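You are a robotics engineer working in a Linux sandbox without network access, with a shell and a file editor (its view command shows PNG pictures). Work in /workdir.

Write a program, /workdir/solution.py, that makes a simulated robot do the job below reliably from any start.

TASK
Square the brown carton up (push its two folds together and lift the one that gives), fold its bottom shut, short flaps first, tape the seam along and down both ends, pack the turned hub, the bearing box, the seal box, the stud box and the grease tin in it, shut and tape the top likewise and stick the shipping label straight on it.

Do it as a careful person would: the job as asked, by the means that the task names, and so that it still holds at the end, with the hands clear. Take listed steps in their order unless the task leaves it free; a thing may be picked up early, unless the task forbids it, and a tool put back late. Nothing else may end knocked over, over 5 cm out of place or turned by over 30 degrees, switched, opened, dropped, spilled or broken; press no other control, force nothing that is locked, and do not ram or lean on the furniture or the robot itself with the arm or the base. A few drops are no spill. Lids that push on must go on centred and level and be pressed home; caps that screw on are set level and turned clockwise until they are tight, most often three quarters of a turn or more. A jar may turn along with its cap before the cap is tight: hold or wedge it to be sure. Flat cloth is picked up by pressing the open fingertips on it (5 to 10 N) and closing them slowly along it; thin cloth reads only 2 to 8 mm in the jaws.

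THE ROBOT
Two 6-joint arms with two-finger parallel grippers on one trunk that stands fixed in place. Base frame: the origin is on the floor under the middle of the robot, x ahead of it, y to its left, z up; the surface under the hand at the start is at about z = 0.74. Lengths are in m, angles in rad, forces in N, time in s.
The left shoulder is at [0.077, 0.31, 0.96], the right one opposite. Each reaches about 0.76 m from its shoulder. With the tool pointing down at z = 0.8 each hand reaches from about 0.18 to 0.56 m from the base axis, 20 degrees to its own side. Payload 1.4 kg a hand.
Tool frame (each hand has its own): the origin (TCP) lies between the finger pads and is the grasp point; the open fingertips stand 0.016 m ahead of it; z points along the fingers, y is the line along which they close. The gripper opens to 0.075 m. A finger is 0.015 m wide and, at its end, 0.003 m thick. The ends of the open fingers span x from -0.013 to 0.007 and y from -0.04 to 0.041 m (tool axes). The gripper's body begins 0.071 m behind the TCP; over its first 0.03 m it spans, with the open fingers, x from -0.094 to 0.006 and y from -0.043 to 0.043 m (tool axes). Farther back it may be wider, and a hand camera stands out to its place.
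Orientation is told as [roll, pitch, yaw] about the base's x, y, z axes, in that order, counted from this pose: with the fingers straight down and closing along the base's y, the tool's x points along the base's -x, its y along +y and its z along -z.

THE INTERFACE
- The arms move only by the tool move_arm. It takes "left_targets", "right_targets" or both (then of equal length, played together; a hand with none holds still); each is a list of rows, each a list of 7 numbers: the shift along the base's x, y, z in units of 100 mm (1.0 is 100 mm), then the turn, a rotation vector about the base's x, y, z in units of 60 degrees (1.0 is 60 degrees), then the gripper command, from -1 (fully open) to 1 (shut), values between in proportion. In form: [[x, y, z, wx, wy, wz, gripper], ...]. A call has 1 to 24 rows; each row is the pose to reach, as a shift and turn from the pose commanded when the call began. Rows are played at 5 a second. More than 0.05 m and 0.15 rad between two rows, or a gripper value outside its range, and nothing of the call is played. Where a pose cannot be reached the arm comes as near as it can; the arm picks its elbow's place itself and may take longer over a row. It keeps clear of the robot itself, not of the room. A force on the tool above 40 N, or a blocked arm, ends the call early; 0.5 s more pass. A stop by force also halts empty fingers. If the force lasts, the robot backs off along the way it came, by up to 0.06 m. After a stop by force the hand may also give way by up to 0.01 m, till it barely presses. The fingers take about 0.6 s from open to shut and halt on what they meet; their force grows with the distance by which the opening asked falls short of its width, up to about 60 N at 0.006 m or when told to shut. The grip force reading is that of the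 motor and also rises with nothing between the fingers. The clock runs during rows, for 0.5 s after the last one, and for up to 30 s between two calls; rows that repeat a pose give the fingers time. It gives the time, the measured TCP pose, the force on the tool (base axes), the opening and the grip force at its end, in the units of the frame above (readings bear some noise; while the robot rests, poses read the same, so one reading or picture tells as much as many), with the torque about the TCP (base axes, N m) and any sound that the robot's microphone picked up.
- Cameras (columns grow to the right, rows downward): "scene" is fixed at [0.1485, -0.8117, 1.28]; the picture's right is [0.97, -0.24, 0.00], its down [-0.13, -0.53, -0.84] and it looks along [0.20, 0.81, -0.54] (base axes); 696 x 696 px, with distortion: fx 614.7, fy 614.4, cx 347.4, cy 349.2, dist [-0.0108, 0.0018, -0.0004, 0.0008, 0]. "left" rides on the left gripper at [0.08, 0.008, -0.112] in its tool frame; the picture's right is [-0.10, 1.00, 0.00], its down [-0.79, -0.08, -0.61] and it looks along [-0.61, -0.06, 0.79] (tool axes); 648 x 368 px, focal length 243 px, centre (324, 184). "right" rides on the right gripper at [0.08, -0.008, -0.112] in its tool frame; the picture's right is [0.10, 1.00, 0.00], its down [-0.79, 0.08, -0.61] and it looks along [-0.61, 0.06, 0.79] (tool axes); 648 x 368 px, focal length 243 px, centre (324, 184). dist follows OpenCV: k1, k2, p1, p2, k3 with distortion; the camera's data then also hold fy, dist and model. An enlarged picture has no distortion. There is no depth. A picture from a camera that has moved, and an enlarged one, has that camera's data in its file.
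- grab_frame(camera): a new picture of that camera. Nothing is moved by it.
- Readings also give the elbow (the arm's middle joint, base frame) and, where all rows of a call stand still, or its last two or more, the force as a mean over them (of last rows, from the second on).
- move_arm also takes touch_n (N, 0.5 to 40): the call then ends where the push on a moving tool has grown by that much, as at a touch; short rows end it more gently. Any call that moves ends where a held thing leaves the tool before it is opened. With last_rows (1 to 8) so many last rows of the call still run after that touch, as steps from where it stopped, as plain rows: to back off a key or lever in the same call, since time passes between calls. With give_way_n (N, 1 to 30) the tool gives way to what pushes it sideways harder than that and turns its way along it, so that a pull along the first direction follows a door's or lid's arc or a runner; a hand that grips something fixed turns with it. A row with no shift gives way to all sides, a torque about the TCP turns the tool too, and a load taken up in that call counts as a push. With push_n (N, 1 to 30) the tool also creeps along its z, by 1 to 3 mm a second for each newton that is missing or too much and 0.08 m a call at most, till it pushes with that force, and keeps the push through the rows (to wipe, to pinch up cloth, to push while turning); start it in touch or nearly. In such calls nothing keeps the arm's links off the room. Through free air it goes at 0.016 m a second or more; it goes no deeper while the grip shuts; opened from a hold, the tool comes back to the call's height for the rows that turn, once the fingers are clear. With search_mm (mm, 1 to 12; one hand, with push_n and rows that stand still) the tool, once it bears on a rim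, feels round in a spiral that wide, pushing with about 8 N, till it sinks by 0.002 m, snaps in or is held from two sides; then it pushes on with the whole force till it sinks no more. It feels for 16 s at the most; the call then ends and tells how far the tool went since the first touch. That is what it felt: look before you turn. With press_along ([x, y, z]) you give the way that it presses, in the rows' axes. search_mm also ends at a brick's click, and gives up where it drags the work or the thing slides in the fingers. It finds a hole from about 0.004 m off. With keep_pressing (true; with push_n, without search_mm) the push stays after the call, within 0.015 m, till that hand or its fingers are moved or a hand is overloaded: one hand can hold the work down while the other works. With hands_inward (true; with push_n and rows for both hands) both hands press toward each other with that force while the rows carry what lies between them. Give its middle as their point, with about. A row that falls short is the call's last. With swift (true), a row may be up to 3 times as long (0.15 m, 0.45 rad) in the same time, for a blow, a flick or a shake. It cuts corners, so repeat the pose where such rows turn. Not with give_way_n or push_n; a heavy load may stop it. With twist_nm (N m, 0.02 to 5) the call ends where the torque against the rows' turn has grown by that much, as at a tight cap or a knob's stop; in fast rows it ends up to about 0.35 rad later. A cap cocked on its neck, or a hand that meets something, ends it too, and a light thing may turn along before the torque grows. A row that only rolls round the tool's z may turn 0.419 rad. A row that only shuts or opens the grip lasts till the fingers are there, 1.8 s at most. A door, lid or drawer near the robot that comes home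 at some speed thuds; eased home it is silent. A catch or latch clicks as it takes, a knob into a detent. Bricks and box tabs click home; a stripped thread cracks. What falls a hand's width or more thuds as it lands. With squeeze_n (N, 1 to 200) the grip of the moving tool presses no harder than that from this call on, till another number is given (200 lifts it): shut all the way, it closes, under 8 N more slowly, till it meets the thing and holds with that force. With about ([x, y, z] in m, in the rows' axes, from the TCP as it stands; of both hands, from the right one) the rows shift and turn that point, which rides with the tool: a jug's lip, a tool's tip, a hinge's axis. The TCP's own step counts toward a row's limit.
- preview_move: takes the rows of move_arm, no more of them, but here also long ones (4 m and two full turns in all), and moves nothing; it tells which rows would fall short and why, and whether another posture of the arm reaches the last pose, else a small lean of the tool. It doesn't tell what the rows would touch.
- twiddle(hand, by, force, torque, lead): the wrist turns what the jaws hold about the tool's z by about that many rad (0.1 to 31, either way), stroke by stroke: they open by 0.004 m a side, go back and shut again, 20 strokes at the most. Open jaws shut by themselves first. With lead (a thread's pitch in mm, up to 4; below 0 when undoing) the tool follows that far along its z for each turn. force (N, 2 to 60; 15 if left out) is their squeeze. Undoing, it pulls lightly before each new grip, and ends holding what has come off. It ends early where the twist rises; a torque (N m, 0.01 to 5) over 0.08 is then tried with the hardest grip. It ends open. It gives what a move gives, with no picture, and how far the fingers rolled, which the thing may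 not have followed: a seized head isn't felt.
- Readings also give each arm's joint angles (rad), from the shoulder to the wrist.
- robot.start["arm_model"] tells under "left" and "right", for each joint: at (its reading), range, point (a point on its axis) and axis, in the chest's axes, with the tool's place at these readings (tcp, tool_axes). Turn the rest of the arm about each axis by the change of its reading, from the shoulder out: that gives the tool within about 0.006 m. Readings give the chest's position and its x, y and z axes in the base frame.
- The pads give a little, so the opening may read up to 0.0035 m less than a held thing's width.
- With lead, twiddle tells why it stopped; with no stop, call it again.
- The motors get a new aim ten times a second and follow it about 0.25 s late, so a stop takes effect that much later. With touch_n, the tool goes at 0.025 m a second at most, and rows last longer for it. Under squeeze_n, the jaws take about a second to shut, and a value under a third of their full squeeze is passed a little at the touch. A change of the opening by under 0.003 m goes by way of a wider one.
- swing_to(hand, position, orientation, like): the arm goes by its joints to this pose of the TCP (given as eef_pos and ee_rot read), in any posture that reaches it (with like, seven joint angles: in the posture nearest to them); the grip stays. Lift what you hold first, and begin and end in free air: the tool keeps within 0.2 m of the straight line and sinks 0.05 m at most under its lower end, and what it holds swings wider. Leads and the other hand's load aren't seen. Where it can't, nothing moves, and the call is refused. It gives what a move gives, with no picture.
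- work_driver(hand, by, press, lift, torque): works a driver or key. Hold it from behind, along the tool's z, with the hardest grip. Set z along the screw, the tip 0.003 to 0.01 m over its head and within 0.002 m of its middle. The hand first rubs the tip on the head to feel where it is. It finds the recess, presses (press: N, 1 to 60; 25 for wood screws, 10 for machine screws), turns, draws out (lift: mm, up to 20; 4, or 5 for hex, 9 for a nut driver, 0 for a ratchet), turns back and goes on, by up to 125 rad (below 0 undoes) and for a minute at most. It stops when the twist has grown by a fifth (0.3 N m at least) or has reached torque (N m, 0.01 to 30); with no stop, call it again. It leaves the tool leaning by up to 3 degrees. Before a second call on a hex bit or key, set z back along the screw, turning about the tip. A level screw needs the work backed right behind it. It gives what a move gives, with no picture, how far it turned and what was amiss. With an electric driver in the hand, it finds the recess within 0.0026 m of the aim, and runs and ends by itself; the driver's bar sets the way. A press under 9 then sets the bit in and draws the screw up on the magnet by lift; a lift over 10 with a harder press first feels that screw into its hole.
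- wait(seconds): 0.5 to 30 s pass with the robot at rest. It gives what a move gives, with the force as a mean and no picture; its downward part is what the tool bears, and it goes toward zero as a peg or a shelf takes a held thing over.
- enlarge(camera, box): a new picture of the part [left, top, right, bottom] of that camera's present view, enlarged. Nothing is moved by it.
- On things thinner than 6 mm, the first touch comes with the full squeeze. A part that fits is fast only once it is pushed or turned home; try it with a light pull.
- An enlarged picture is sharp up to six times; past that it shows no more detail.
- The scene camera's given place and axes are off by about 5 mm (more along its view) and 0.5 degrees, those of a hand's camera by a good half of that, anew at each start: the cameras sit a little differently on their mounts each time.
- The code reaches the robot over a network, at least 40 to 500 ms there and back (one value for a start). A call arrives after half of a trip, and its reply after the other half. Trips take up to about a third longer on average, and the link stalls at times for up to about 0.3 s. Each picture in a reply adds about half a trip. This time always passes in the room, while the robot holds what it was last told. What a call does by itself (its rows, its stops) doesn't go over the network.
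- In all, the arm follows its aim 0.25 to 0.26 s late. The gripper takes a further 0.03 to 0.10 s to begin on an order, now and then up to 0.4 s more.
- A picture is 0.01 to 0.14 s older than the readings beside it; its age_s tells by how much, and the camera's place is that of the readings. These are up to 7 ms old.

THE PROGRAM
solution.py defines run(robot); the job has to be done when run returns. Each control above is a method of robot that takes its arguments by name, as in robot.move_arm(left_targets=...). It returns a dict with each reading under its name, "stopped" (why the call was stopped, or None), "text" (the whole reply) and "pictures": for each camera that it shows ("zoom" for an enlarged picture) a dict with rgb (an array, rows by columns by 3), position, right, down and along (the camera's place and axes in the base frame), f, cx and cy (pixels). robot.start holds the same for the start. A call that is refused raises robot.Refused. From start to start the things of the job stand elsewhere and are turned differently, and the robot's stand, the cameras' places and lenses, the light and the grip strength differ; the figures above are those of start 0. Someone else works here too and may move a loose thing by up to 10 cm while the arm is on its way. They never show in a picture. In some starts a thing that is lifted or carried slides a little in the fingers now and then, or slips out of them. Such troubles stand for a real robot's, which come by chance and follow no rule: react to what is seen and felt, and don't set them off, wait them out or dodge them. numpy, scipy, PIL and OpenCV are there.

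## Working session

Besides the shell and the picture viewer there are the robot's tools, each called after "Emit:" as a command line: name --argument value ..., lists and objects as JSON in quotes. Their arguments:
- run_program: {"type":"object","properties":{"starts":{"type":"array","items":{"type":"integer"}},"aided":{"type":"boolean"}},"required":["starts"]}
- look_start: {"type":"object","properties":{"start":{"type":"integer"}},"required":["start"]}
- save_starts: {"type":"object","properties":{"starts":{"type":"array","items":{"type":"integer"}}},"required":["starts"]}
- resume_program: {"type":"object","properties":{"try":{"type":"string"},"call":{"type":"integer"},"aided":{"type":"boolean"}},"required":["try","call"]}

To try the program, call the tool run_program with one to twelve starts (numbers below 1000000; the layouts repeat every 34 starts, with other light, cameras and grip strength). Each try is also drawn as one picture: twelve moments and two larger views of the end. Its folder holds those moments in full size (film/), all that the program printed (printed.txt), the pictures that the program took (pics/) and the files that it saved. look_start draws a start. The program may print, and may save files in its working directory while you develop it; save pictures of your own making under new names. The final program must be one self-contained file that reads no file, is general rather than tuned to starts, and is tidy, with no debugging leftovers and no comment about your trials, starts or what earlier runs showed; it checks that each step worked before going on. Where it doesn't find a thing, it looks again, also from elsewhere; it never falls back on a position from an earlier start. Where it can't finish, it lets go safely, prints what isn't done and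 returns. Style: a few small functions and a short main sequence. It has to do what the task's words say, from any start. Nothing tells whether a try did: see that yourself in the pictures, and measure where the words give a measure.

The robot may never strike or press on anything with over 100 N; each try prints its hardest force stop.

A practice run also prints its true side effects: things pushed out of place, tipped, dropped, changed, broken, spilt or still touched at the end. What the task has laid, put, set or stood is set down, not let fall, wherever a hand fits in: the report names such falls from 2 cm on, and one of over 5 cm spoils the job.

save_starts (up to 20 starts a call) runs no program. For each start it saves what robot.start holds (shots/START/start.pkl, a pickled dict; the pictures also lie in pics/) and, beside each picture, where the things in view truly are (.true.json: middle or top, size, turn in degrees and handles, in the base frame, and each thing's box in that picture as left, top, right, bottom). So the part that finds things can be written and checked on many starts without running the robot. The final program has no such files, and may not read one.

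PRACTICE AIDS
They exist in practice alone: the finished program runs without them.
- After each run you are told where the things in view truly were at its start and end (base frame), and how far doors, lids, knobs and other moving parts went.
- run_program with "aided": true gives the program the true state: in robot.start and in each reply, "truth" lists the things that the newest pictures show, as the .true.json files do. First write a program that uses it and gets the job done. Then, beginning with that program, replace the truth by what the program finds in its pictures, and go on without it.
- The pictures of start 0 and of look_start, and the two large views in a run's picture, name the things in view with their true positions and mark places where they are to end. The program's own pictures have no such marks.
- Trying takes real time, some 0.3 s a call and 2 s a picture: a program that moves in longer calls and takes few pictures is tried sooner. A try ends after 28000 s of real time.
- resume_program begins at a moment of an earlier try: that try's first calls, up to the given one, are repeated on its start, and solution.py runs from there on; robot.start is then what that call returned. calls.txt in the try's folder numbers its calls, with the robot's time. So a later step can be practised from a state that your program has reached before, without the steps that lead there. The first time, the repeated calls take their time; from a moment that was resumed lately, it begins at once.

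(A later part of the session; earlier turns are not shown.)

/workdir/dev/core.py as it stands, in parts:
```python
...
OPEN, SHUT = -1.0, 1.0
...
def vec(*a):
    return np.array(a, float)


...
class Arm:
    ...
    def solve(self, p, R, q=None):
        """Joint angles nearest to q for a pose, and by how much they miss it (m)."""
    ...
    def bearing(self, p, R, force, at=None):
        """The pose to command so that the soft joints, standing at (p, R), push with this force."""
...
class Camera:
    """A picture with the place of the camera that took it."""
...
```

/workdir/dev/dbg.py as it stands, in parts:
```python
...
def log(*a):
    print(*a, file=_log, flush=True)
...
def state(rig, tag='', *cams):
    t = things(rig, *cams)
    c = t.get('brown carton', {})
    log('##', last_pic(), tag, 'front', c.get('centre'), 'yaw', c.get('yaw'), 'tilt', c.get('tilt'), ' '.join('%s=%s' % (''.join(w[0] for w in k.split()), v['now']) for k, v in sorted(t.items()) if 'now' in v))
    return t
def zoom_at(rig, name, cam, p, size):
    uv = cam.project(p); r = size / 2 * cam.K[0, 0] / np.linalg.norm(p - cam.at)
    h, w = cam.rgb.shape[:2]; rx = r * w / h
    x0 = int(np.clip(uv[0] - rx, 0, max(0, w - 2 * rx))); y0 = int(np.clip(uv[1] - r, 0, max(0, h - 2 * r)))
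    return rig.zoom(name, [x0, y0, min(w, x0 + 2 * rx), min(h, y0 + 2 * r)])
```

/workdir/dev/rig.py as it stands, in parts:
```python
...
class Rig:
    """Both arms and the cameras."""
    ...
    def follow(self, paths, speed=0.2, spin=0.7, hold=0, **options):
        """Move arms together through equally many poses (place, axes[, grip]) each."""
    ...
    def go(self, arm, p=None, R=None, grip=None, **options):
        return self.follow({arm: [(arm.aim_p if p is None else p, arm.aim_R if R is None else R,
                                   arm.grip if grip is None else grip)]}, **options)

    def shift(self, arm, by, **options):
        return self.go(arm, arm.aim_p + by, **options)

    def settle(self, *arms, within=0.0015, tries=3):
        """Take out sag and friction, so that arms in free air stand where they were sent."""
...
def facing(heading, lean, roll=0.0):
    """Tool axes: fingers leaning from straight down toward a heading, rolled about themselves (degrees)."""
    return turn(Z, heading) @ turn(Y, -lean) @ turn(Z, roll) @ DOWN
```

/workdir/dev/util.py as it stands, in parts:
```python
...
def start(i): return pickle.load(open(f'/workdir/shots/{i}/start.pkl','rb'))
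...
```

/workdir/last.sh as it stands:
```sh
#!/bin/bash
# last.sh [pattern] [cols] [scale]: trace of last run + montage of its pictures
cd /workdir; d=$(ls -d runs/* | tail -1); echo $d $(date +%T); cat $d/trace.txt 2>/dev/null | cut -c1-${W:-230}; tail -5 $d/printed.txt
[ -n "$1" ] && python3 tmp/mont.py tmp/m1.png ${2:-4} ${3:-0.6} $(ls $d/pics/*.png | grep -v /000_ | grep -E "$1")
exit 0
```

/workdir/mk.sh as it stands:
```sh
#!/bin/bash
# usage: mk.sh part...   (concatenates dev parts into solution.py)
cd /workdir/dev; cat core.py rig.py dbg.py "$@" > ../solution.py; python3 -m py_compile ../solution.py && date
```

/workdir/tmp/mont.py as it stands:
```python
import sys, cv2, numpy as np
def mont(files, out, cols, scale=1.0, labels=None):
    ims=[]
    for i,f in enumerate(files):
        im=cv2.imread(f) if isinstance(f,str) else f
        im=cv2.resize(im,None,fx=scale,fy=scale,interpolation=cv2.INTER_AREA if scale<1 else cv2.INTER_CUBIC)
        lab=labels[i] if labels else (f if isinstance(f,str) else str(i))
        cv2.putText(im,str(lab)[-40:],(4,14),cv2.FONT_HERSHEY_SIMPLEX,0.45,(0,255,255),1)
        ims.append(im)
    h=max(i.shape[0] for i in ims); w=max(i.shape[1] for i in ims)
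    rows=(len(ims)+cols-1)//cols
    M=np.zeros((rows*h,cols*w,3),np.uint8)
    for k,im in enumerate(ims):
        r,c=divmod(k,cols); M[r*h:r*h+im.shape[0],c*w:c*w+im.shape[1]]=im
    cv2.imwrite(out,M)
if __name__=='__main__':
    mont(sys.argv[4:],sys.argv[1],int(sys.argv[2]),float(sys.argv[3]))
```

View /workdir/tmp/m1.png

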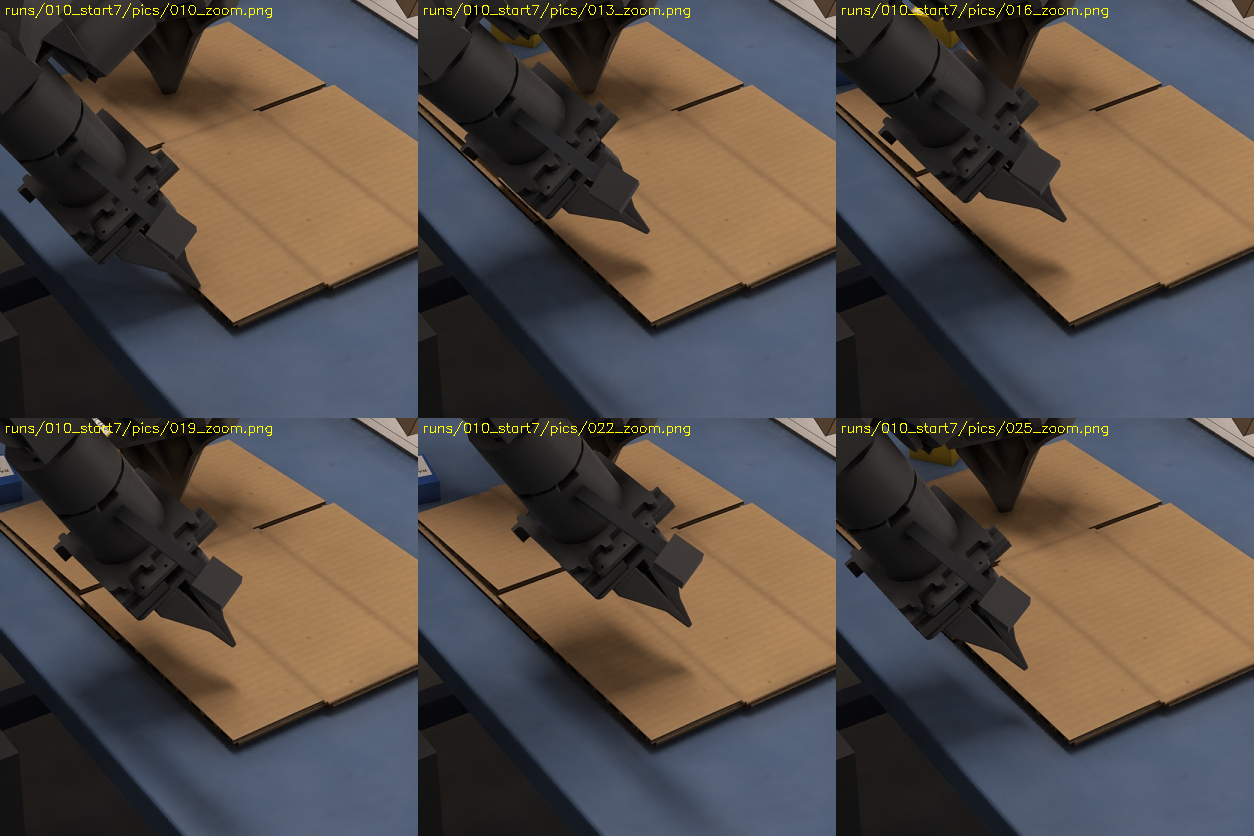

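```bash
cd /workdir; cat > dev/e.py <<'EOF'
def tip(p,R): return p-0.016*R[:,2]
def run(robot):
    rig=Rig(robot); L,Rr=rig.left,rig.right
    RL=facing(-35,55,-90); RR=facing(45,20)
    offL=0.016*RL[:,2]-0.0405*RL[:,1]
    def view(tag):
        t=state(rig,tag); c=Camera(robot.start['pictures']['scene']); zoom_at(rig,'scene',c,vec(0.38,-0.2,0.8),0.4)
    pl=vec(0.31,-0.145,0.74); pr=vec(0.43,-0.395,0.741)
    log(L.solve(pl-offL,RL))
    rig.go(Rr,tip(pr+Z*0.12,RR),RR,SHUT)
    rig.follow({L:[(pl+Z*0.15-offL,RL,OPEN),(pl+Z*0.02-offL,RL)]})
    rig.settle(L,Rr)
    rig.shift(L,-0.025*Z,speed=0.03); z0=L.p[2]; log('table',L.p+offL)
    rig.go(L,vec(*L.p[:2],z0+0.008)); rig.settle(L,within=0.0007); view('hover')
    rig.shift(L,0.028*X,speed=0.03); view('in')
    p=L.p.copy(); p[2]=z0+0.003
    rig.follow({L:[L.bearing(p,RL,-10*Z,p+offL)]},speed=0.03,spin=0.15); view('press')
    rig.go(Rr,tip(pr+Z*0.01,RR)); rig.settle(Rr)
    def to(p,f=vec(0,0,0)): rig.follow({Rr:[Rr.bearing(tip(p,RR),RR,f,p)]},speed=0.04,spin=0.15)
    to(pr,-2*Z); to(pr+0.015*Y,4*Y-Z); view('fold')
    for ang in (8,15,25):
        a=np.radians(ang); to(vec(0.43,-0.23-0.15*np.cos(a),0.737+0.15*np.sin(a)),4*Y+Z); view('arc%d'%ang)
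EOF
./mk.sh e.py
```

```text
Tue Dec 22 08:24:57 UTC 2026
```

Emit:
run_program --starts '[7]' --aided true

```text
start 7: the program ran to its end; ended at 30 s after 34 calls; force stops 0; side effects: kit carton left bottom is still touched; picture: runs/011_start7/film.png
truly, at the start (base frame, m): brown carton middle [0.45, -0.125, 0.742], turned -90.0 degrees; turned hub middle [0.49, 0.199, 0.755], turned 74.0 degrees; brown carton inside top [0.41, -0.125, 0.818], turned -90.0 degrees; bearing box middle [0.346, 0.024, 0.75], turned 169.0 degrees; seal box middle [0.321, 0.172, 0.751], turned 34.0 degrees; stud box middle [0.478, 0.04, 0.754], turned -144.0 degrees; grease tin middle [0.338, 0.253, 0.753], turned -25.0 degrees; shipping label middle [0.568, 0.11, 0.815], turned -90.0 degrees; brown carton left bottom flap middle [0.37, -0.095, 0.748], turned to 0.0 degrees (shut 90.0, open 0.0); brown carton front bottom flap middle [0.366, -0.125, 0.742], turned to 0.0 degrees (shut 90.0, open 0.0); brown carton left wall middle [0.45, -0.095, 0.748], turned to 2.0 degrees (shut 90.0, open 0.0); brown carton back bottom flap middle [0.366, -0.275, 0.751], turned to 0.0 degrees (shut 90.0, open 0.0); brown carton right bottom flap middle [0.37, -0.305, 0.744], turned to -0.0 degrees (shut 90.0, open 0.0); brown carton back wall middle [0.45, -0.275, 0.751], turned to 178.0 degrees (shut 90.0, open 0.0); brown carton left top flap middle [0.53, -0.095, 0.748], turned to 0.0 degrees (shut 90.0, open 0.0); brown carton front top flap middle [0.534, -0.125, 0.742], turned to 0.0 degrees (shut 90.0, open 0.0)
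truly, at the end (base frame, m): brown carton middle [0.45, -0.12, 0.742], turned -88.0 degrees; turned hub middle [0.49, 0.199, 0.755], turned 74.0 degrees; brown carton inside top [0.411, -0.121, 0.818], turned -88.0 degrees; bearing box middle [0.346, 0.024, 0.75], turned 169.0 degrees; seal box middle [0.321, 0.172, 0.751], turned 34.0 degrees; stud box middle [0.478, 0.04, 0.754], turned -144.0 degrees; grease tin middle [0.338, 0.253, 0.753], turned -25.0 degrees; shipping label middle [0.568, 0.11, 0.815], turned -90.0 degrees; brown carton front bottom flap middle [0.367, -0.123, 0.742], turned to -0.0 degrees (shut 90.0, open 0.0); brown carton left bottom flap middle [0.37, -0.092, 0.748], turned to 0.5 degrees (shut 90.0, open 0.0); brown carton right wall middle [0.456, -0.3, 0.744], turned to 2.0 degrees (shut 90.0, open 0.0); brown carton right bottom flap middle [0.376, -0.302, 0.744], turned to -0.0 degrees (shut 90.0, open 0.0); brown carton back wall middle [0.455, -0.27, 0.751], turned to 178.0 degrees (shut 90.0, open 0.0); brown carton back bottom flap middle [0.371, -0.272, 0.751], turned to 0.0 degrees (shut 90.0, open 0.0); brown carton left wall middle [0.449, -0.09, 0.748], turned to 2.0 degrees (shut 90.0, open 0.0); brown carton right top flap middle [0.536, -0.298, 0.744], turned to -0.1 degrees (shut 90.0, open 0.0)
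truly, parts that move: brown carton left bottom flap turns from 90 (shut) to 0 (open) degrees: 0 at the start, 0 to 0.6 on the way, 0.5 at the end; brown carton front bottom flap turns from 90 (shut) to 0 (open) degrees: 0 at the start, -0.1 to 0 on the way, -0 at the end; brown carton left wall turns from 90 (shut) to 0 (open) degrees: 2 at the start, 2 to 2 on the way, 2 at the end; brown carton back bottom flap turns from 90 (shut) to 0 (open) degrees: 0 at the start, 0 to 0 on the way, 0 at the end; brown carton right bottom flap turns from 90 (shut) to 0 (open) degrees: -0 at the start, -0 to -0 on the way, -0 at the end; brown carton back wall turns from 90 (shut) to 0 (open) degrees: 178 at the start, 178 to 178 on the way, 178 at the end; brown carton left top flap turns from 90 (shut) to 0 (open) degrees: 0 at the start, 0 to 0 on the way, 0 at the end; brown carton front top flap turns from 90 (shut) to 0 (open) degrees: 0 at the start, 0 to 0 on the way, 0 at the end
```

```bash
cd /workdir; ./last.sh 'zoom' 4 0.6
```

```text
runs/011_start7 08:26:45
(array([ 1.282,  0.871,  1.877, -0.447,  2.105, -1.144]), 7.185810512121741e-06)
R t2 p 424,-400,874 e -2,-1,-2 d 0,0,0 F -1,2,-1 w0.0 
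L t7 p 319,-151,805 e 1,0,3 d 0,0,0 F 0,1,2 w75.2 
L t8 p 318,-151,804 e 0,0,2 d 0,0,0 F 0,0,0 w75.2 
R t8 p 427,-399,877 e 1,0,1 d 0,0,0 F 0,1,0 w0.0 
L t9 p 318,-150,800 e 0,1,-2 d 0,0,0 F 0,1,1 w75.2 
L t10 p 318,-150,801 e 0,1,-1 d 0,0,0 F 1,1,0 w75.2 
L t11 p 318,-152,792 e -1,-1,15 d 0,0,0 F -1,3,2 w75.1  left hand out of reach, approached as far as the arm can:row 4 (row 4: the arm would meet the robot's body; short by 0.005 m and 0.0 rad)
table [ 0.309 -0.146  0.75 ]
L t12 p 318,-152,793 e 1,0,-7 d 0,0,0 F -1,0,1 w75.1 
L t12 p 317,-150,797 e 0,2,-3 d 0,0,0 F 0,-1,-1 w75.2 
L t13 p 318,-150,798 e 0,2,-3 d 1,0,0 F 0,1,0 w75.2 
L t14 p 318,-153,803 e 0,-1,2 d 0,0,0 F 1,-1,0 w75.2 
## 013 hover front [0.45, -0.125, 0.742] yaw -90.0 tilt 0 bbf=0.0 bw=178.0 fbf=0.0 lbf=0.0 lw=2.0 rbf=-0.0 rw=2.0
L t16 p 345,-154,807 e -1,-2,7 d -1,0,0 F -1,1,1 w75.2 
## 016 in front [0.45, -0.125, 0.742] yaw -90.0 tilt 0 bbf=0.0 bw=178.0 fbf=0.0 lbf=0.0 lw=2.0 rbf=-0.0 rw=2.0
L t20 p 340,-154,799 e 19,-38,67 d -11,-7,1 F 0,0,11 w74.2 
## 019 press front [0.45, -0.125, 0.742] yaw -90.0 tilt 0 bbf=0.0 bw=178.0 fbf=-0.0 lbf=0.5 lw=2.0 rbf=-0.0 rw=2.0
R t21 p 431,-400,770 e 5,-1,4 d 0,0,0 F -1,2,1 w0.0 
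R t22 p 423,-398,764 e -3,1,-2 d 0,0,0 F 1,1,1 w0.0 
R t22 p 426,-398,766 e 0,0,0 d 0,0,0 F 0,0,0 w0.0 
R t24 p 424,-398,756 e 3,0,5 d 0,0,0 F -2,0,4 w0.0 
R t25 p 428,-386,757 e 10,-24,4 d -4,-2,-1 F 2,-6,0 w0.0 
## 027 fold front [0.45, -0.123, 0.742] yaw -89.0 tilt 0 bbf=0.0 bw=178.0 fbf=-0.1 lbf=0.6 lw=2.0 rbf=-0.0 rtf=-0.0 rw=2.0
R t26 p 428,-378,769 e 4,-16,-5 d -3,-1,-1 F 0,-1,-2 w0.0 
## 030 arc8 front [0.45, -0.12, 0.742] yaw -88.0 tilt 0 bbf=0.0 bw=178.0 fbf=-0.0 lbf=0.5 lw=2.0 rbf=-0.0 rtf=-0.1 rw=2.0
R t28 p 421,-360,789 e -2,-2,-3 d -1,0,0 F 2,-1,-1 w0.0 
## 033 arc15 front [0.45, -0.12, 0.742] yaw -88.0 tilt 0 bbf=0.0 bw=178.0 fbf=-0.0 lbf=0.5 lw=2.0 rbf=-0.0 rtf=-0.1 rw=2.0
R t30 p 422,-351,813 e -2,-2,-4 d 0,0,0 F 0,-1,-1 w0.0 
## 036 arc25 front [0.45, -0.12, 0.742] yaw -88.0 tilt 0 bbf=0.0 bw=178.0 fbf=-0.0 lbf=0.5 lw=2.0 rbf=-0.0 rtf=-0.1 rw=2.0
```

View /workdir/tmp/m1.png

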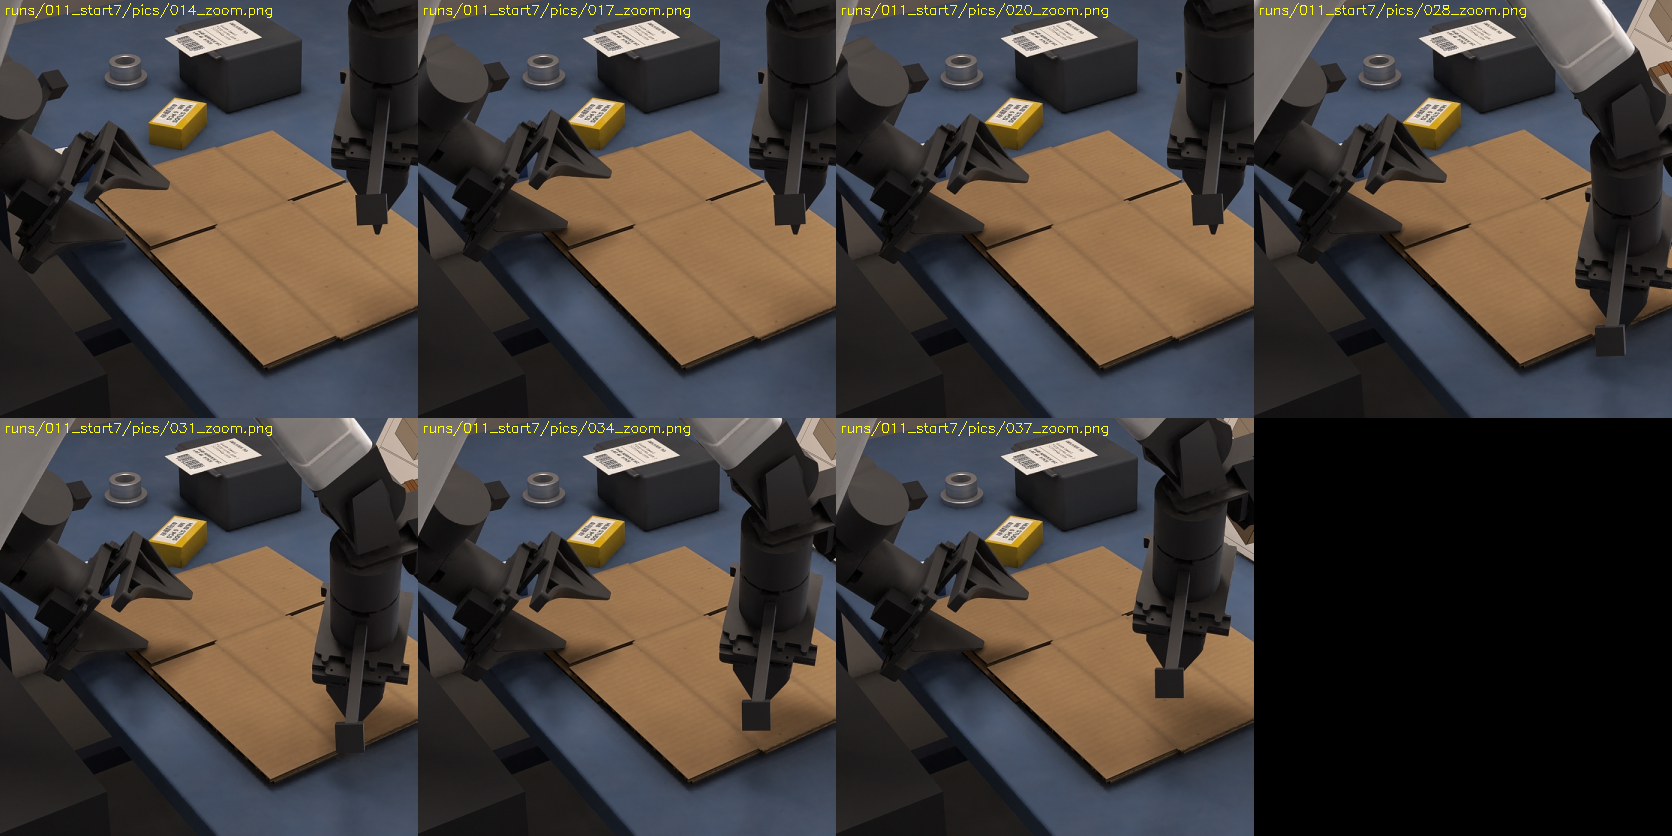

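```bash
cd /workdir; ls; ls dev runs; cat mk.sh last.sh
```

```text
__pycache__
dev
last.sh
mk.sh
pics
runs
shots
solution.py
start0
tmp
dev:
core.py
dbg.py
e.py
exp1.py
rig.py
util.py

runs:
003_start7
004_start7
005_start7
006_start7
007_start7
008_start7
009_start7
010_start7
011_start7
#!/bin/bash
# usage: mk.sh part...   (concatenates dev parts into solution.py)
cd /workdir/dev; cat core.py rig.py dbg.py "$@" > ../solution.py; python3 -m py_compile ../solution.py && date
#!/bin/bash
# last.sh [pattern] [cols] [scale]: trace of last run + montage of its pictures
cd /workdir; d=$(ls -d runs/* | tail -1); echo $d $(date +%T); cat $d/trace.txt 2>/dev/null | cut -c1-${W:-230}; tail -5 $d/printed.txt
[ -n "$1" ] && python3 tmp/mont.py tmp/m1.png ${2:-4} ${3:-0.6} $(ls $d/pics/*.png | grep -v /000_ | grep -E "$1")
exit 0
```

```bash
cd /workdir; cat dev/core.py dev/rig.py dev/dbg.py dev/e.py dev/util.py
```

```text
import numpy as np
import cv2
from scipy.spatial.transform import Rotation as Rot

TABLE = 0.74
DOWN = np.diag([-1.0, 1.0, -1.0])
X, Y, Z = np.eye(3)
OPEN, SHUT = -1.0, 1.0
STIFFNESS = np.array([80.0, 80.0, 80.0, 10.0, 10.0, 10.0])


def vec(*a):
    return np.array(a, float)


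def unit(v):
    return np.asarray(v, float) / np.linalg.norm(v)


def turn(axis, degrees):
    return Rot.from_rotvec(unit(axis) * np.radians(degrees)).as_matrix()


def rotvec(matrix):
    return Rot.from_matrix(matrix).as_rotvec()


def jaws(width):
    """Gripper command for an opening in metres."""
    return float(np.clip(1 - 2 * width / 0.075, -1, 1))


class Arm:
    """One arm: its readings, the pose last commanded and its kinematics."""

    def __init__(self, name, start):
        self.name = name
        model = start['arm_model'][name]
        real = [0, 1, 3, 4, 5, 6]
        chest, axes = vec(*start['chest position']), np.array(start['chest axes']).T
        self.zero = np.array(model['at'])[real]
        self.limits = np.array(model['range'])[real]
        self.points = np.array(model['point'])[real] @ axes.T + chest
        self.axes = np.array([unit(a) for a in np.array(model['axis'])[real] @ axes.T])
        self.home = (axes @ model['tcp'] + chest,
                     Rot.from_matrix(axes @ np.array(model['tool_axes']).T).as_matrix())
        self.read(start)
        self.aim_p, self.aim_R, self.grip = self.p.copy(), self.R.copy(), jaws(self.width)

    def read(self, reply):
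        get = lambda key: np.array(reply[self.name + '_' + key], float)
        self.p = get('eef_pos')
        self.R = Rot.from_euler('xyz', get('ee_rot')).as_matrix() @ DOWN
        self.force, self.width = get('force'), float(get('width'))
        self.q = get('joint angles')[[0, 1, 3, 4, 5, 6]]

    def chain(self, q):
        """Tool pose, and each joint's point and axis, at these joint angles."""
        R, t, points, axes = np.eye(3), np.zeros(3), [], []
        for point, axis, angle in zip(self.points, self.axes, q - self.zero):
            points.append(R @ point + t)
            axes.append(R @ axis)
            step = cv2.Rodrigues(axis * angle)[0]
            t = t + R @ (point - step @ point)
            R = R @ step
        return R @ self.home[0] + t, R @ self.home[1], np.array(points), np.array(axes)

    def solve(self, p, R, q=None):
        """Joint angles nearest to q for a pose, and by how much they miss it (m)."""
        q = (self.q if q is None else q).copy()
        for _ in range(60):
            at, facing, points, axes = self.chain(q)
            error = np.r_[p - at, 0.2 * cv2.Rodrigues(R @ facing.T)[0].ravel()]
            if np.linalg.norm(error) < 1e-4:
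                break
            J = np.c_[np.cross(axes, at - points), 0.2 * axes].T
            step = np.linalg.solve(J.T @ J + 1e-4 * np.eye(6), J.T @ error)
            q = np.clip(q + step / max(1, np.abs(step).max() / 0.4), *self.limits.T)
        return q, float(np.linalg.norm(error))

    def bearing(self, p, R, force, at=None):
        """The pose to command so that the soft joints, standing at (p, R), push with this force."""
        q = self.solve(p, R)[0]
        here, facing, points, axes = self.chain(q)
        torque = np.cross(axes, (p if at is None else at) - points) @ force
        there, turned = self.chain(np.clip(q + torque / STIFFNESS, *self.limits.T))[:2]
        return p + there - here, turned @ facing.T @ R


class Camera:
    """A picture with the place of the camera that took it."""

    def __init__(self, picture):
        self.rgb = np.asarray(picture['rgb'])
        self.at = np.array(picture['position'], float)
        axes = np.array([picture[k] for k in ('right', 'down', 'along')], float).T
        self.R = Rot.from_matrix(axes).as_matrix()
        self.K = np.array([[picture['f'], 0, picture['cx']],
                           [0, picture.get('fy', picture['f']), picture['cy']], [0, 0, 1.0]])
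        self.dist = np.array(picture.get('dist', np.zeros(5)), float)

    def project(self, points):
        points = np.asarray(points, float)
        c = (points.reshape(-1, 3) - self.at) @ self.R
        x, y = (c[:, :2] / np.maximum(c[:, 2:], 1e-4)).T
        k1, k2, p1, p2, k3 = self.dist
        r2 = np.minimum(x * x + y * y, 4.0)
        gain = 1 + r2 * (k1 + r2 * (k2 + r2 * k3))
        u = x * gain + 2 * p1 * x * y + p2 * (r2 + 2 * x * x)
        v = y * gain + p1 * (r2 + 2 * y * y) + 2 * p2 * x * y
        uv = np.c_[u, v] * np.diag(self.K)[:2] + self.K[:2, 2] - 0.5
        return uv.reshape(points.shape[:-1] + (2,))

    def rays(self, pixels):
        pixels = np.asarray(pixels, float).reshape(-1, 1, 2) + 0.5
        flat = cv2.undistortPoints(pixels, self.K, self.dist).reshape(-1, 2)
        return np.c_[flat, np.ones(len(flat))] @ self.R.T

    def on_plane(self, pixels, z):
        rays = self.rays(pixels)
        return self.at + rays * ((z - self.at[2]) / rays[:, 2])[:, None]


def blend(a, b, share):
    """The pose that share of the way from pose a to pose b."""
    return (a[0] + share * (b[0] - a[0]),
            Rot.from_rotvec(share * rotvec(b[1] @ a[1].T)).as_matrix() @ a[1])


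class Rig:
    """Both arms and the cameras."""

    def __init__(self, robot):
        self.robot = robot
        self.left, self.right = Arm('left', robot.start), Arm('right', robot.start)
        self.arms = (self.left, self.right)
        self.reply = robot.start

    def note(self, reply):
        self.reply = reply
        for arm in self.arms:
            arm.read(reply)
        return reply

    def look(self, camera):
        return Camera(self.robot.grab_frame(camera=camera)['pictures'][camera])

    def zoom(self, camera, box):
        return Camera(self.robot.enlarge(camera=camera, box=[int(v) for v in box])['pictures']['zoom'])

    def rows(self, steps, **options):
        """Play rows of (place, axes, grip) for one or both arms; tells why it stopped, if it did."""
        count = len(next(iter(steps.values())))
        for first in range(0, count, 24):
            targets = {arm.name + '_targets': [
                [*((p - arm.aim_p) * 10).tolist(), *(rotvec(R @ arm.aim_R.T) / np.radians(60)).tolist(), grip]
                for p, R, grip in part[first:first + 24]] for arm, part in steps.items()}
            reply = self.note(self.robot.move_arm(**targets, **options))
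            for arm, part in steps.items():
                arm.aim_p, arm.aim_R, arm.grip = part[first:first + 24][-1]
                short = any(key.startswith(arm.name + ' hand') and 'reach' in key for key in reply)
                self.trace(arm, reply, count)
                if reply['stopped'] or short:
                    arm.aim_p, arm.aim_R = arm.p.copy(), arm.R.copy()
            if reply['stopped']:
                return reply['stopped']
        return None

    def trace(self, arm, reply, count): pass  # DEV

    def follow(self, paths, speed=0.2, spin=0.7, hold=0, **options):
        """Move arms together through equally many poses (place, axes[, grip]) each."""
        steps = {arm: [] for arm in paths}
        last = {arm: (arm.aim_p, arm.aim_R, arm.grip) for arm in paths}
        for poses in zip(*paths.values()):
            legs = dict(zip(paths, poses))
            count = max(int(np.ceil(max(np.linalg.norm(to[0] - last[arm][0]) * 5 / speed,
                                        np.linalg.norm(rotvec(to[1] @ last[arm][1].T)) * 5 / spin, 0.5)))
                        for arm, to in legs.items())
            for arm, to in legs.items():
                grip = to[2] if len(to) > 2 else last[arm][2]
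                steps[arm] += [(*blend(last[arm], to, (k + 1) / count), grip) for k in range(count)]
                last[arm] = steps[arm][-1]
        for arm in steps:
            steps[arm] += [last[arm]] * hold
        return self.rows(steps, **options)

    def go(self, arm, p=None, R=None, grip=None, **options):
        return self.follow({arm: [(arm.aim_p if p is None else p, arm.aim_R if R is None else R,
                                   arm.grip if grip is None else grip)]}, **options)

    def shift(self, arm, by, **options):
        return self.go(arm, arm.aim_p + by, **options)

    def settle(self, *arms, within=0.0015, tries=3):
        """Take out sag and friction, so that arms in free air stand where they were sent."""
        for _ in range(tries):
            off = [arm for arm in arms if np.linalg.norm(arm.aim_p - arm.p) > within
                   or np.linalg.norm(rotvec(arm.aim_R @ arm.R.T)) > 0.025]
            if not off:
                return
            wanted = {arm: [(arm.aim_p, arm.aim_R)] for arm in off}
            for arm in off:
                arm.aim_p, arm.aim_R = arm.p.copy(), arm.R.copy()
            self.follow(wanted)


def facing(heading, lean, roll=0.0):
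    """Tool axes: fingers leaning from straight down toward a heading, rolled about themselves (degrees)."""
    return turn(Z, heading) @ turn(Y, -lean) @ turn(Z, roll) @ DOWN


# ---- development only ----
import os, time, json, pickle
np.set_printoptions(precision=3, suppress=True, linewidth=200)
VERBOSE = True
_log = open('trace.txt', 'a')
def log(*a):
    print(*a, file=_log, flush=True)
def _trace(self, arm, reply, count):
    extra = [k + ':' + str(reply[k])[:80] for k in reply if not k.startswith(('left_', 'right_', 'chest')) and k not in ('truth', 'pictures', 'text', 'time', 'stopped') and 'joints allow' not in k]
    f = lambda v, k=1: ','.join('%d' % round(x * k) for x in v)
    log(arm.name[0].upper(), 't%.0f' % reply['time'], 'p', f(arm.p, 1000), 'e', f(arm.p - arm.aim_p, 1000),
        'd', f(np.degrees(rotvec(arm.R @ arm.aim_R.T))), 'F', f(arm.force), 'w%.1f' % (1000 * arm.width), reply['stopped'] or '', *extra)
Rig.trace = _trace
def things(rig, *cams):
    out = {}
    for c in cams or ('scene',):
        r = rig.robot.grab_frame(camera=c)
        for t in r.get('truth', []):
            out[t['name'].replace('brown carton ', '')] = t
    return out
def last_pic():
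    import glob
    return os.path.basename(max(glob.glob('pics/*.png') or ['-']))[:3]
def state(rig, tag='', *cams):
    t = things(rig, *cams)
    c = t.get('brown carton', {})
    log('##', last_pic(), tag, 'front', c.get('centre'), 'yaw', c.get('yaw'), 'tilt', c.get('tilt'), ' '.join('%s=%s' % (''.join(w[0] for w in k.split()), v['now']) for k, v in sorted(t.items()) if 'now' in v))
    return t
def zoom_at(rig, name, cam, p, size):
    uv = cam.project(p); r = size / 2 * cam.K[0, 0] / np.linalg.norm(p - cam.at)
    h, w = cam.rgb.shape[:2]; rx = r * w / h
    x0 = int(np.clip(uv[0] - rx, 0, max(0, w - 2 * rx))); y0 = int(np.clip(uv[1] - r, 0, max(0, h - 2 * r)))
    return rig.zoom(name, [x0, y0, min(w, x0 + 2 * rx), min(h, y0 + 2 * r)])
def tip(p,R): return p-0.016*R[:,2]
def run(robot):
    rig=Rig(robot); L,Rr=rig.left,rig.right
    RL=facing(-35,55,-90); RR=facing(45,20)
    offL=0.016*RL[:,2]-0.0405*RL[:,1]
    def view(tag):
        t=state(rig,tag); c=Camera(robot.start['pictures']['scene']); zoom_at(rig,'scene',c,vec(0.38,-0.2,0.8),0.4)
    pl=vec(0.31,-0.145,0.74); pr=vec(0.43,-0.395,0.741)
    log(L.solve(pl-offL,RL))
    rig.go(Rr,tip(pr+Z*0.12,RR),RR,SHUT)
    rig.follow({L:[(pl+Z*0.15-offL,RL,OPEN),(pl+Z*0.02-offL,RL)]})
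    rig.settle(L,Rr)
    rig.shift(L,-0.025*Z,speed=0.03); z0=L.p[2]; log('table',L.p+offL)
    rig.go(L,vec(*L.p[:2],z0+0.008)); rig.settle(L,within=0.0007); view('hover')
    rig.shift(L,0.028*X,speed=0.03); view('in')
    p=L.p.copy(); p[2]=z0+0.003
    rig.follow({L:[L.bearing(p,RL,-10*Z,p+offL)]},speed=0.03,spin=0.15); view('press')
    rig.go(Rr,tip(pr+Z*0.01,RR)); rig.settle(Rr)
    def to(p,f=vec(0,0,0)): rig.follow({Rr:[Rr.bearing(tip(p,RR),RR,f,p)]},speed=0.04,spin=0.15)
    to(pr,-2*Z); to(pr+0.015*Y,4*Y-Z); view('fold')
    for ang in (8,15,25):
        a=np.radians(ang); to(vec(0.43,-0.23-0.15*np.cos(a),0.737+0.15*np.sin(a)),4*Y+Z); view('arc%d'%ang)
import sys,pickle,json,glob,os
sys.path.insert(0,'/workdir/dev'); sys.path.insert(0,'/workdir/tmp')
import numpy as np, cv2
from mont import mont
np.set_printoptions(precision=3,suppress=True,linewidth=160)
def loadpic(png):
    d=json.load(open(png[:-4]+'.json')); d['rgb']=cv2.imread(png)[:,:,::-1].copy(); return d
def start(i): return pickle.load(open(f'/workdir/shots/{i}/start.pkl','rb'))
def truth(i):
    th={}
    for c in ['scene','left','right']:
        for t in json.load(open(f'/workdir/shots/{i}/pics/000_{c}.true.json'))['things']: th[t['name']]=t
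    return th
def topdown(cam,z=0.74,x=(0.1,0.9),y=(-0.85,0.5),res=0.002):
    xs=np.arange(x[1],x[0],-res); ys=np.arange(y[1],y[0],-res)
    P=np.stack(list(np.meshgrid(xs,ys,indexing='ij'))+[np.full((len(xs),len(ys)),z)],-1)
    uv=cam.project(P).astype(np.float32)
    return cv2.remap(cam.rgb[:,:,::-1].copy(),uv[...,0],uv[...,1],cv2.INTER_LINEAR)
```

View /workdir/start0/pics/000_scene.png

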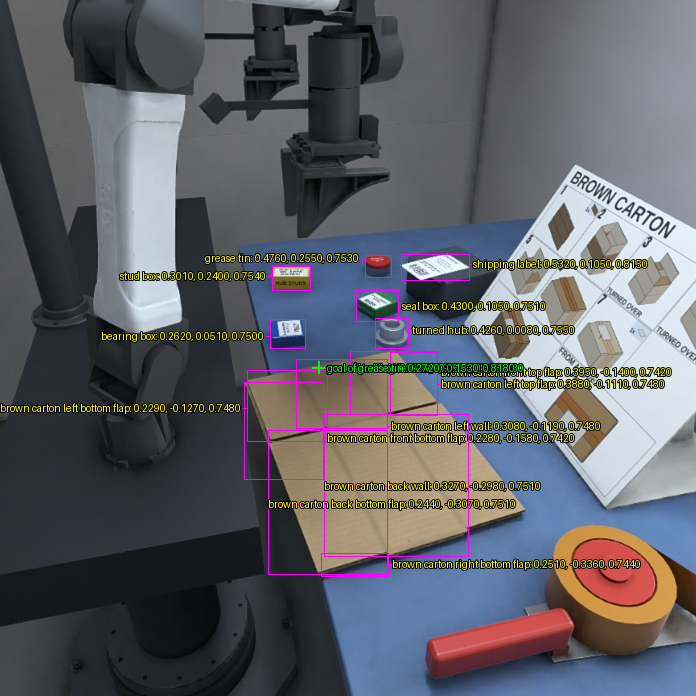

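```bash
cd /workdir; ./last.sh zoom 3 0.6; ls runs/011_start7 runs/011_start7/pics; cat runs/011_start7/printed.txt | head -60
```

```text
runs/011_start7 08:28:32
(array([ 1.282,  0.871,  1.877, -0.447,  2.105, -1.144]), 7.185810512121741e-06)
R t2 p 424,-400,874 e -2,-1,-2 d 0,0,0 F -1,2,-1 w0.0 
L t7 p 319,-151,805 e 1,0,3 d 0,0,0 F 0,1,2 w75.2 
L t8 p 318,-151,804 e 0,0,2 d 0,0,0 F 0,0,0 w75.2 
R t8 p 427,-399,877 e 1,0,1 d 0,0,0 F 0,1,0 w0.0 
L t9 p 318,-150,800 e 0,1,-2 d 0,0,0 F 0,1,1 w75.2 
L t10 p 318,-150,801 e 0,1,-1 d 0,0,0 F 1,1,0 w75.2 
L t11 p 318,-152,792 e -1,-1,15 d 0,0,0 F -1,3,2 w75.1  left hand out of reach, approached as far as the arm can:row 4 (row 4: the arm would meet the robot's body; short by 0.005 m and 0.0 rad)
table [ 0.309 -0.146  0.75 ]
L t12 p 318,-152,793 e 1,0,-7 d 0,0,0 F -1,0,1 w75.1 
L t12 p 317,-150,797 e 0,2,-3 d 0,0,0 F 0,-1,-1 w75.2 
L t13 p 318,-150,798 e 0,2,-3 d 1,0,0 F 0,1,0 w75.2 
L t14 p 318,-153,803 e 0,-1,2 d 0,0,0 F 1,-1,0 w75.2 
## 013 hover front [0.45, -0.125, 0.742] yaw -90.0 tilt 0 bbf=0.0 bw=178.0 fbf=0.0 lbf=0.0 lw=2.0 rbf=-0.0 rw=2.0
L t16 p 345,-154,807 e -1,-2,7 d -1,0,0 F -1,1,1 w75.2 
## 016 in front [0.45, -0.125, 0.742] yaw -90.0 tilt 0 bbf=0.0 bw=178.0 fbf=0.0 lbf=0.0 lw=2.0 rbf=-0.0 rw=2.0
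L t20 p 340,-154,799 e 19,-38,67 d -11,-7,1 F 0,0,11 w74.2 
## 019 press front [0.45, -0.125, 0.742] yaw -90.0 tilt 0 bbf=0.0 bw=178.0 fbf=-0.0 lbf=0.5 lw=2.0 rbf=-0.0 rw=2.0
R t21 p 431,-400,770 e 5,-1,4 d 0,0,0 F -1,2,1 w0.0 
R t22 p 423,-398,764 e -3,1,-2 d 0,0,0 F 1,1,1 w0.0 
R t22 p 426,-398,766 e 0,0,0 d 0,0,0 F 0,0,0 w0.0 
R t24 p 424,-398,756 e 3,0,5 d 0,0,0 F -2,0,4 w0.0 
R t25 p 428,-386,757 e 10,-24,4 d -4,-2,-1 F 2,-6,0 w0.0 
## 027 fold front [0.45, -0.123, 0.742] yaw -89.0 tilt 0 bbf=0.0 bw=178.0 fbf=-0.1 lbf=0.6 lw=2.0 rbf=-0.0 rtf=-0.0 rw=2.0
R t26 p 428,-378,769 e 4,-16,-5 d -3,-1,-1 F 0,-1,-2 w0.0 
## 030 arc8 front [0.45, -0.12, 0.742] yaw -88.0 tilt 0 bbf=0.0 bw=178.0 fbf=-0.0 lbf=0.5 lw=2.0 rbf=-0.0 rtf=-0.1 rw=2.0
R t28 p 421,-360,789 e -2,-2,-3 d -1,0,0 F 2,-1,-1 w0.0 
## 033 arc15 front [0.45, -0.12, 0.742] yaw -88.0 tilt 0 bbf=0.0 bw=178.0 fbf=-0.0 lbf=0.5 lw=2.0 rbf=-0.0 rtf=-0.1 rw=2.0
R t30 p 422,-351,813 e -2,-2,-4 d 0,0,0 F 0,-1,-1 w0.0 
## 036 arc25 front [0.45, -0.12, 0.742] yaw -88.0 tilt 0 bbf=0.0 bw=178.0 fbf=-0.0 lbf=0.5 lw=2.0 rbf=-0.0 rtf=-0.1 rw=2.0
runs/011_start7:
calls.txt
film
film.png
pics
printed.txt
solution.py
trace.txt

runs/011_start7/pics:
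000_left.json
000_left.png
000_right.json
000_right.png
000_scene.json
000_scene.png
013_scene.json
013_scene.png
014_zoom.json
014_zoom.png
016_scene.json
016_scene.png
017_zoom.json
017_zoom.png
019_scene.json
019_scene.png
020_zoom.json
020_zoom.png
027_scene.json
027_scene.png
028_zoom.json
028_zoom.png
030_scene.json
030_scene.png
031_zoom.json
031_zoom.png
033_scene.json
033_scene.png
034_zoom.json
034_zoom.png
036_scene.json
036_scene.png
037_zoom.json
037_zoom.png
```

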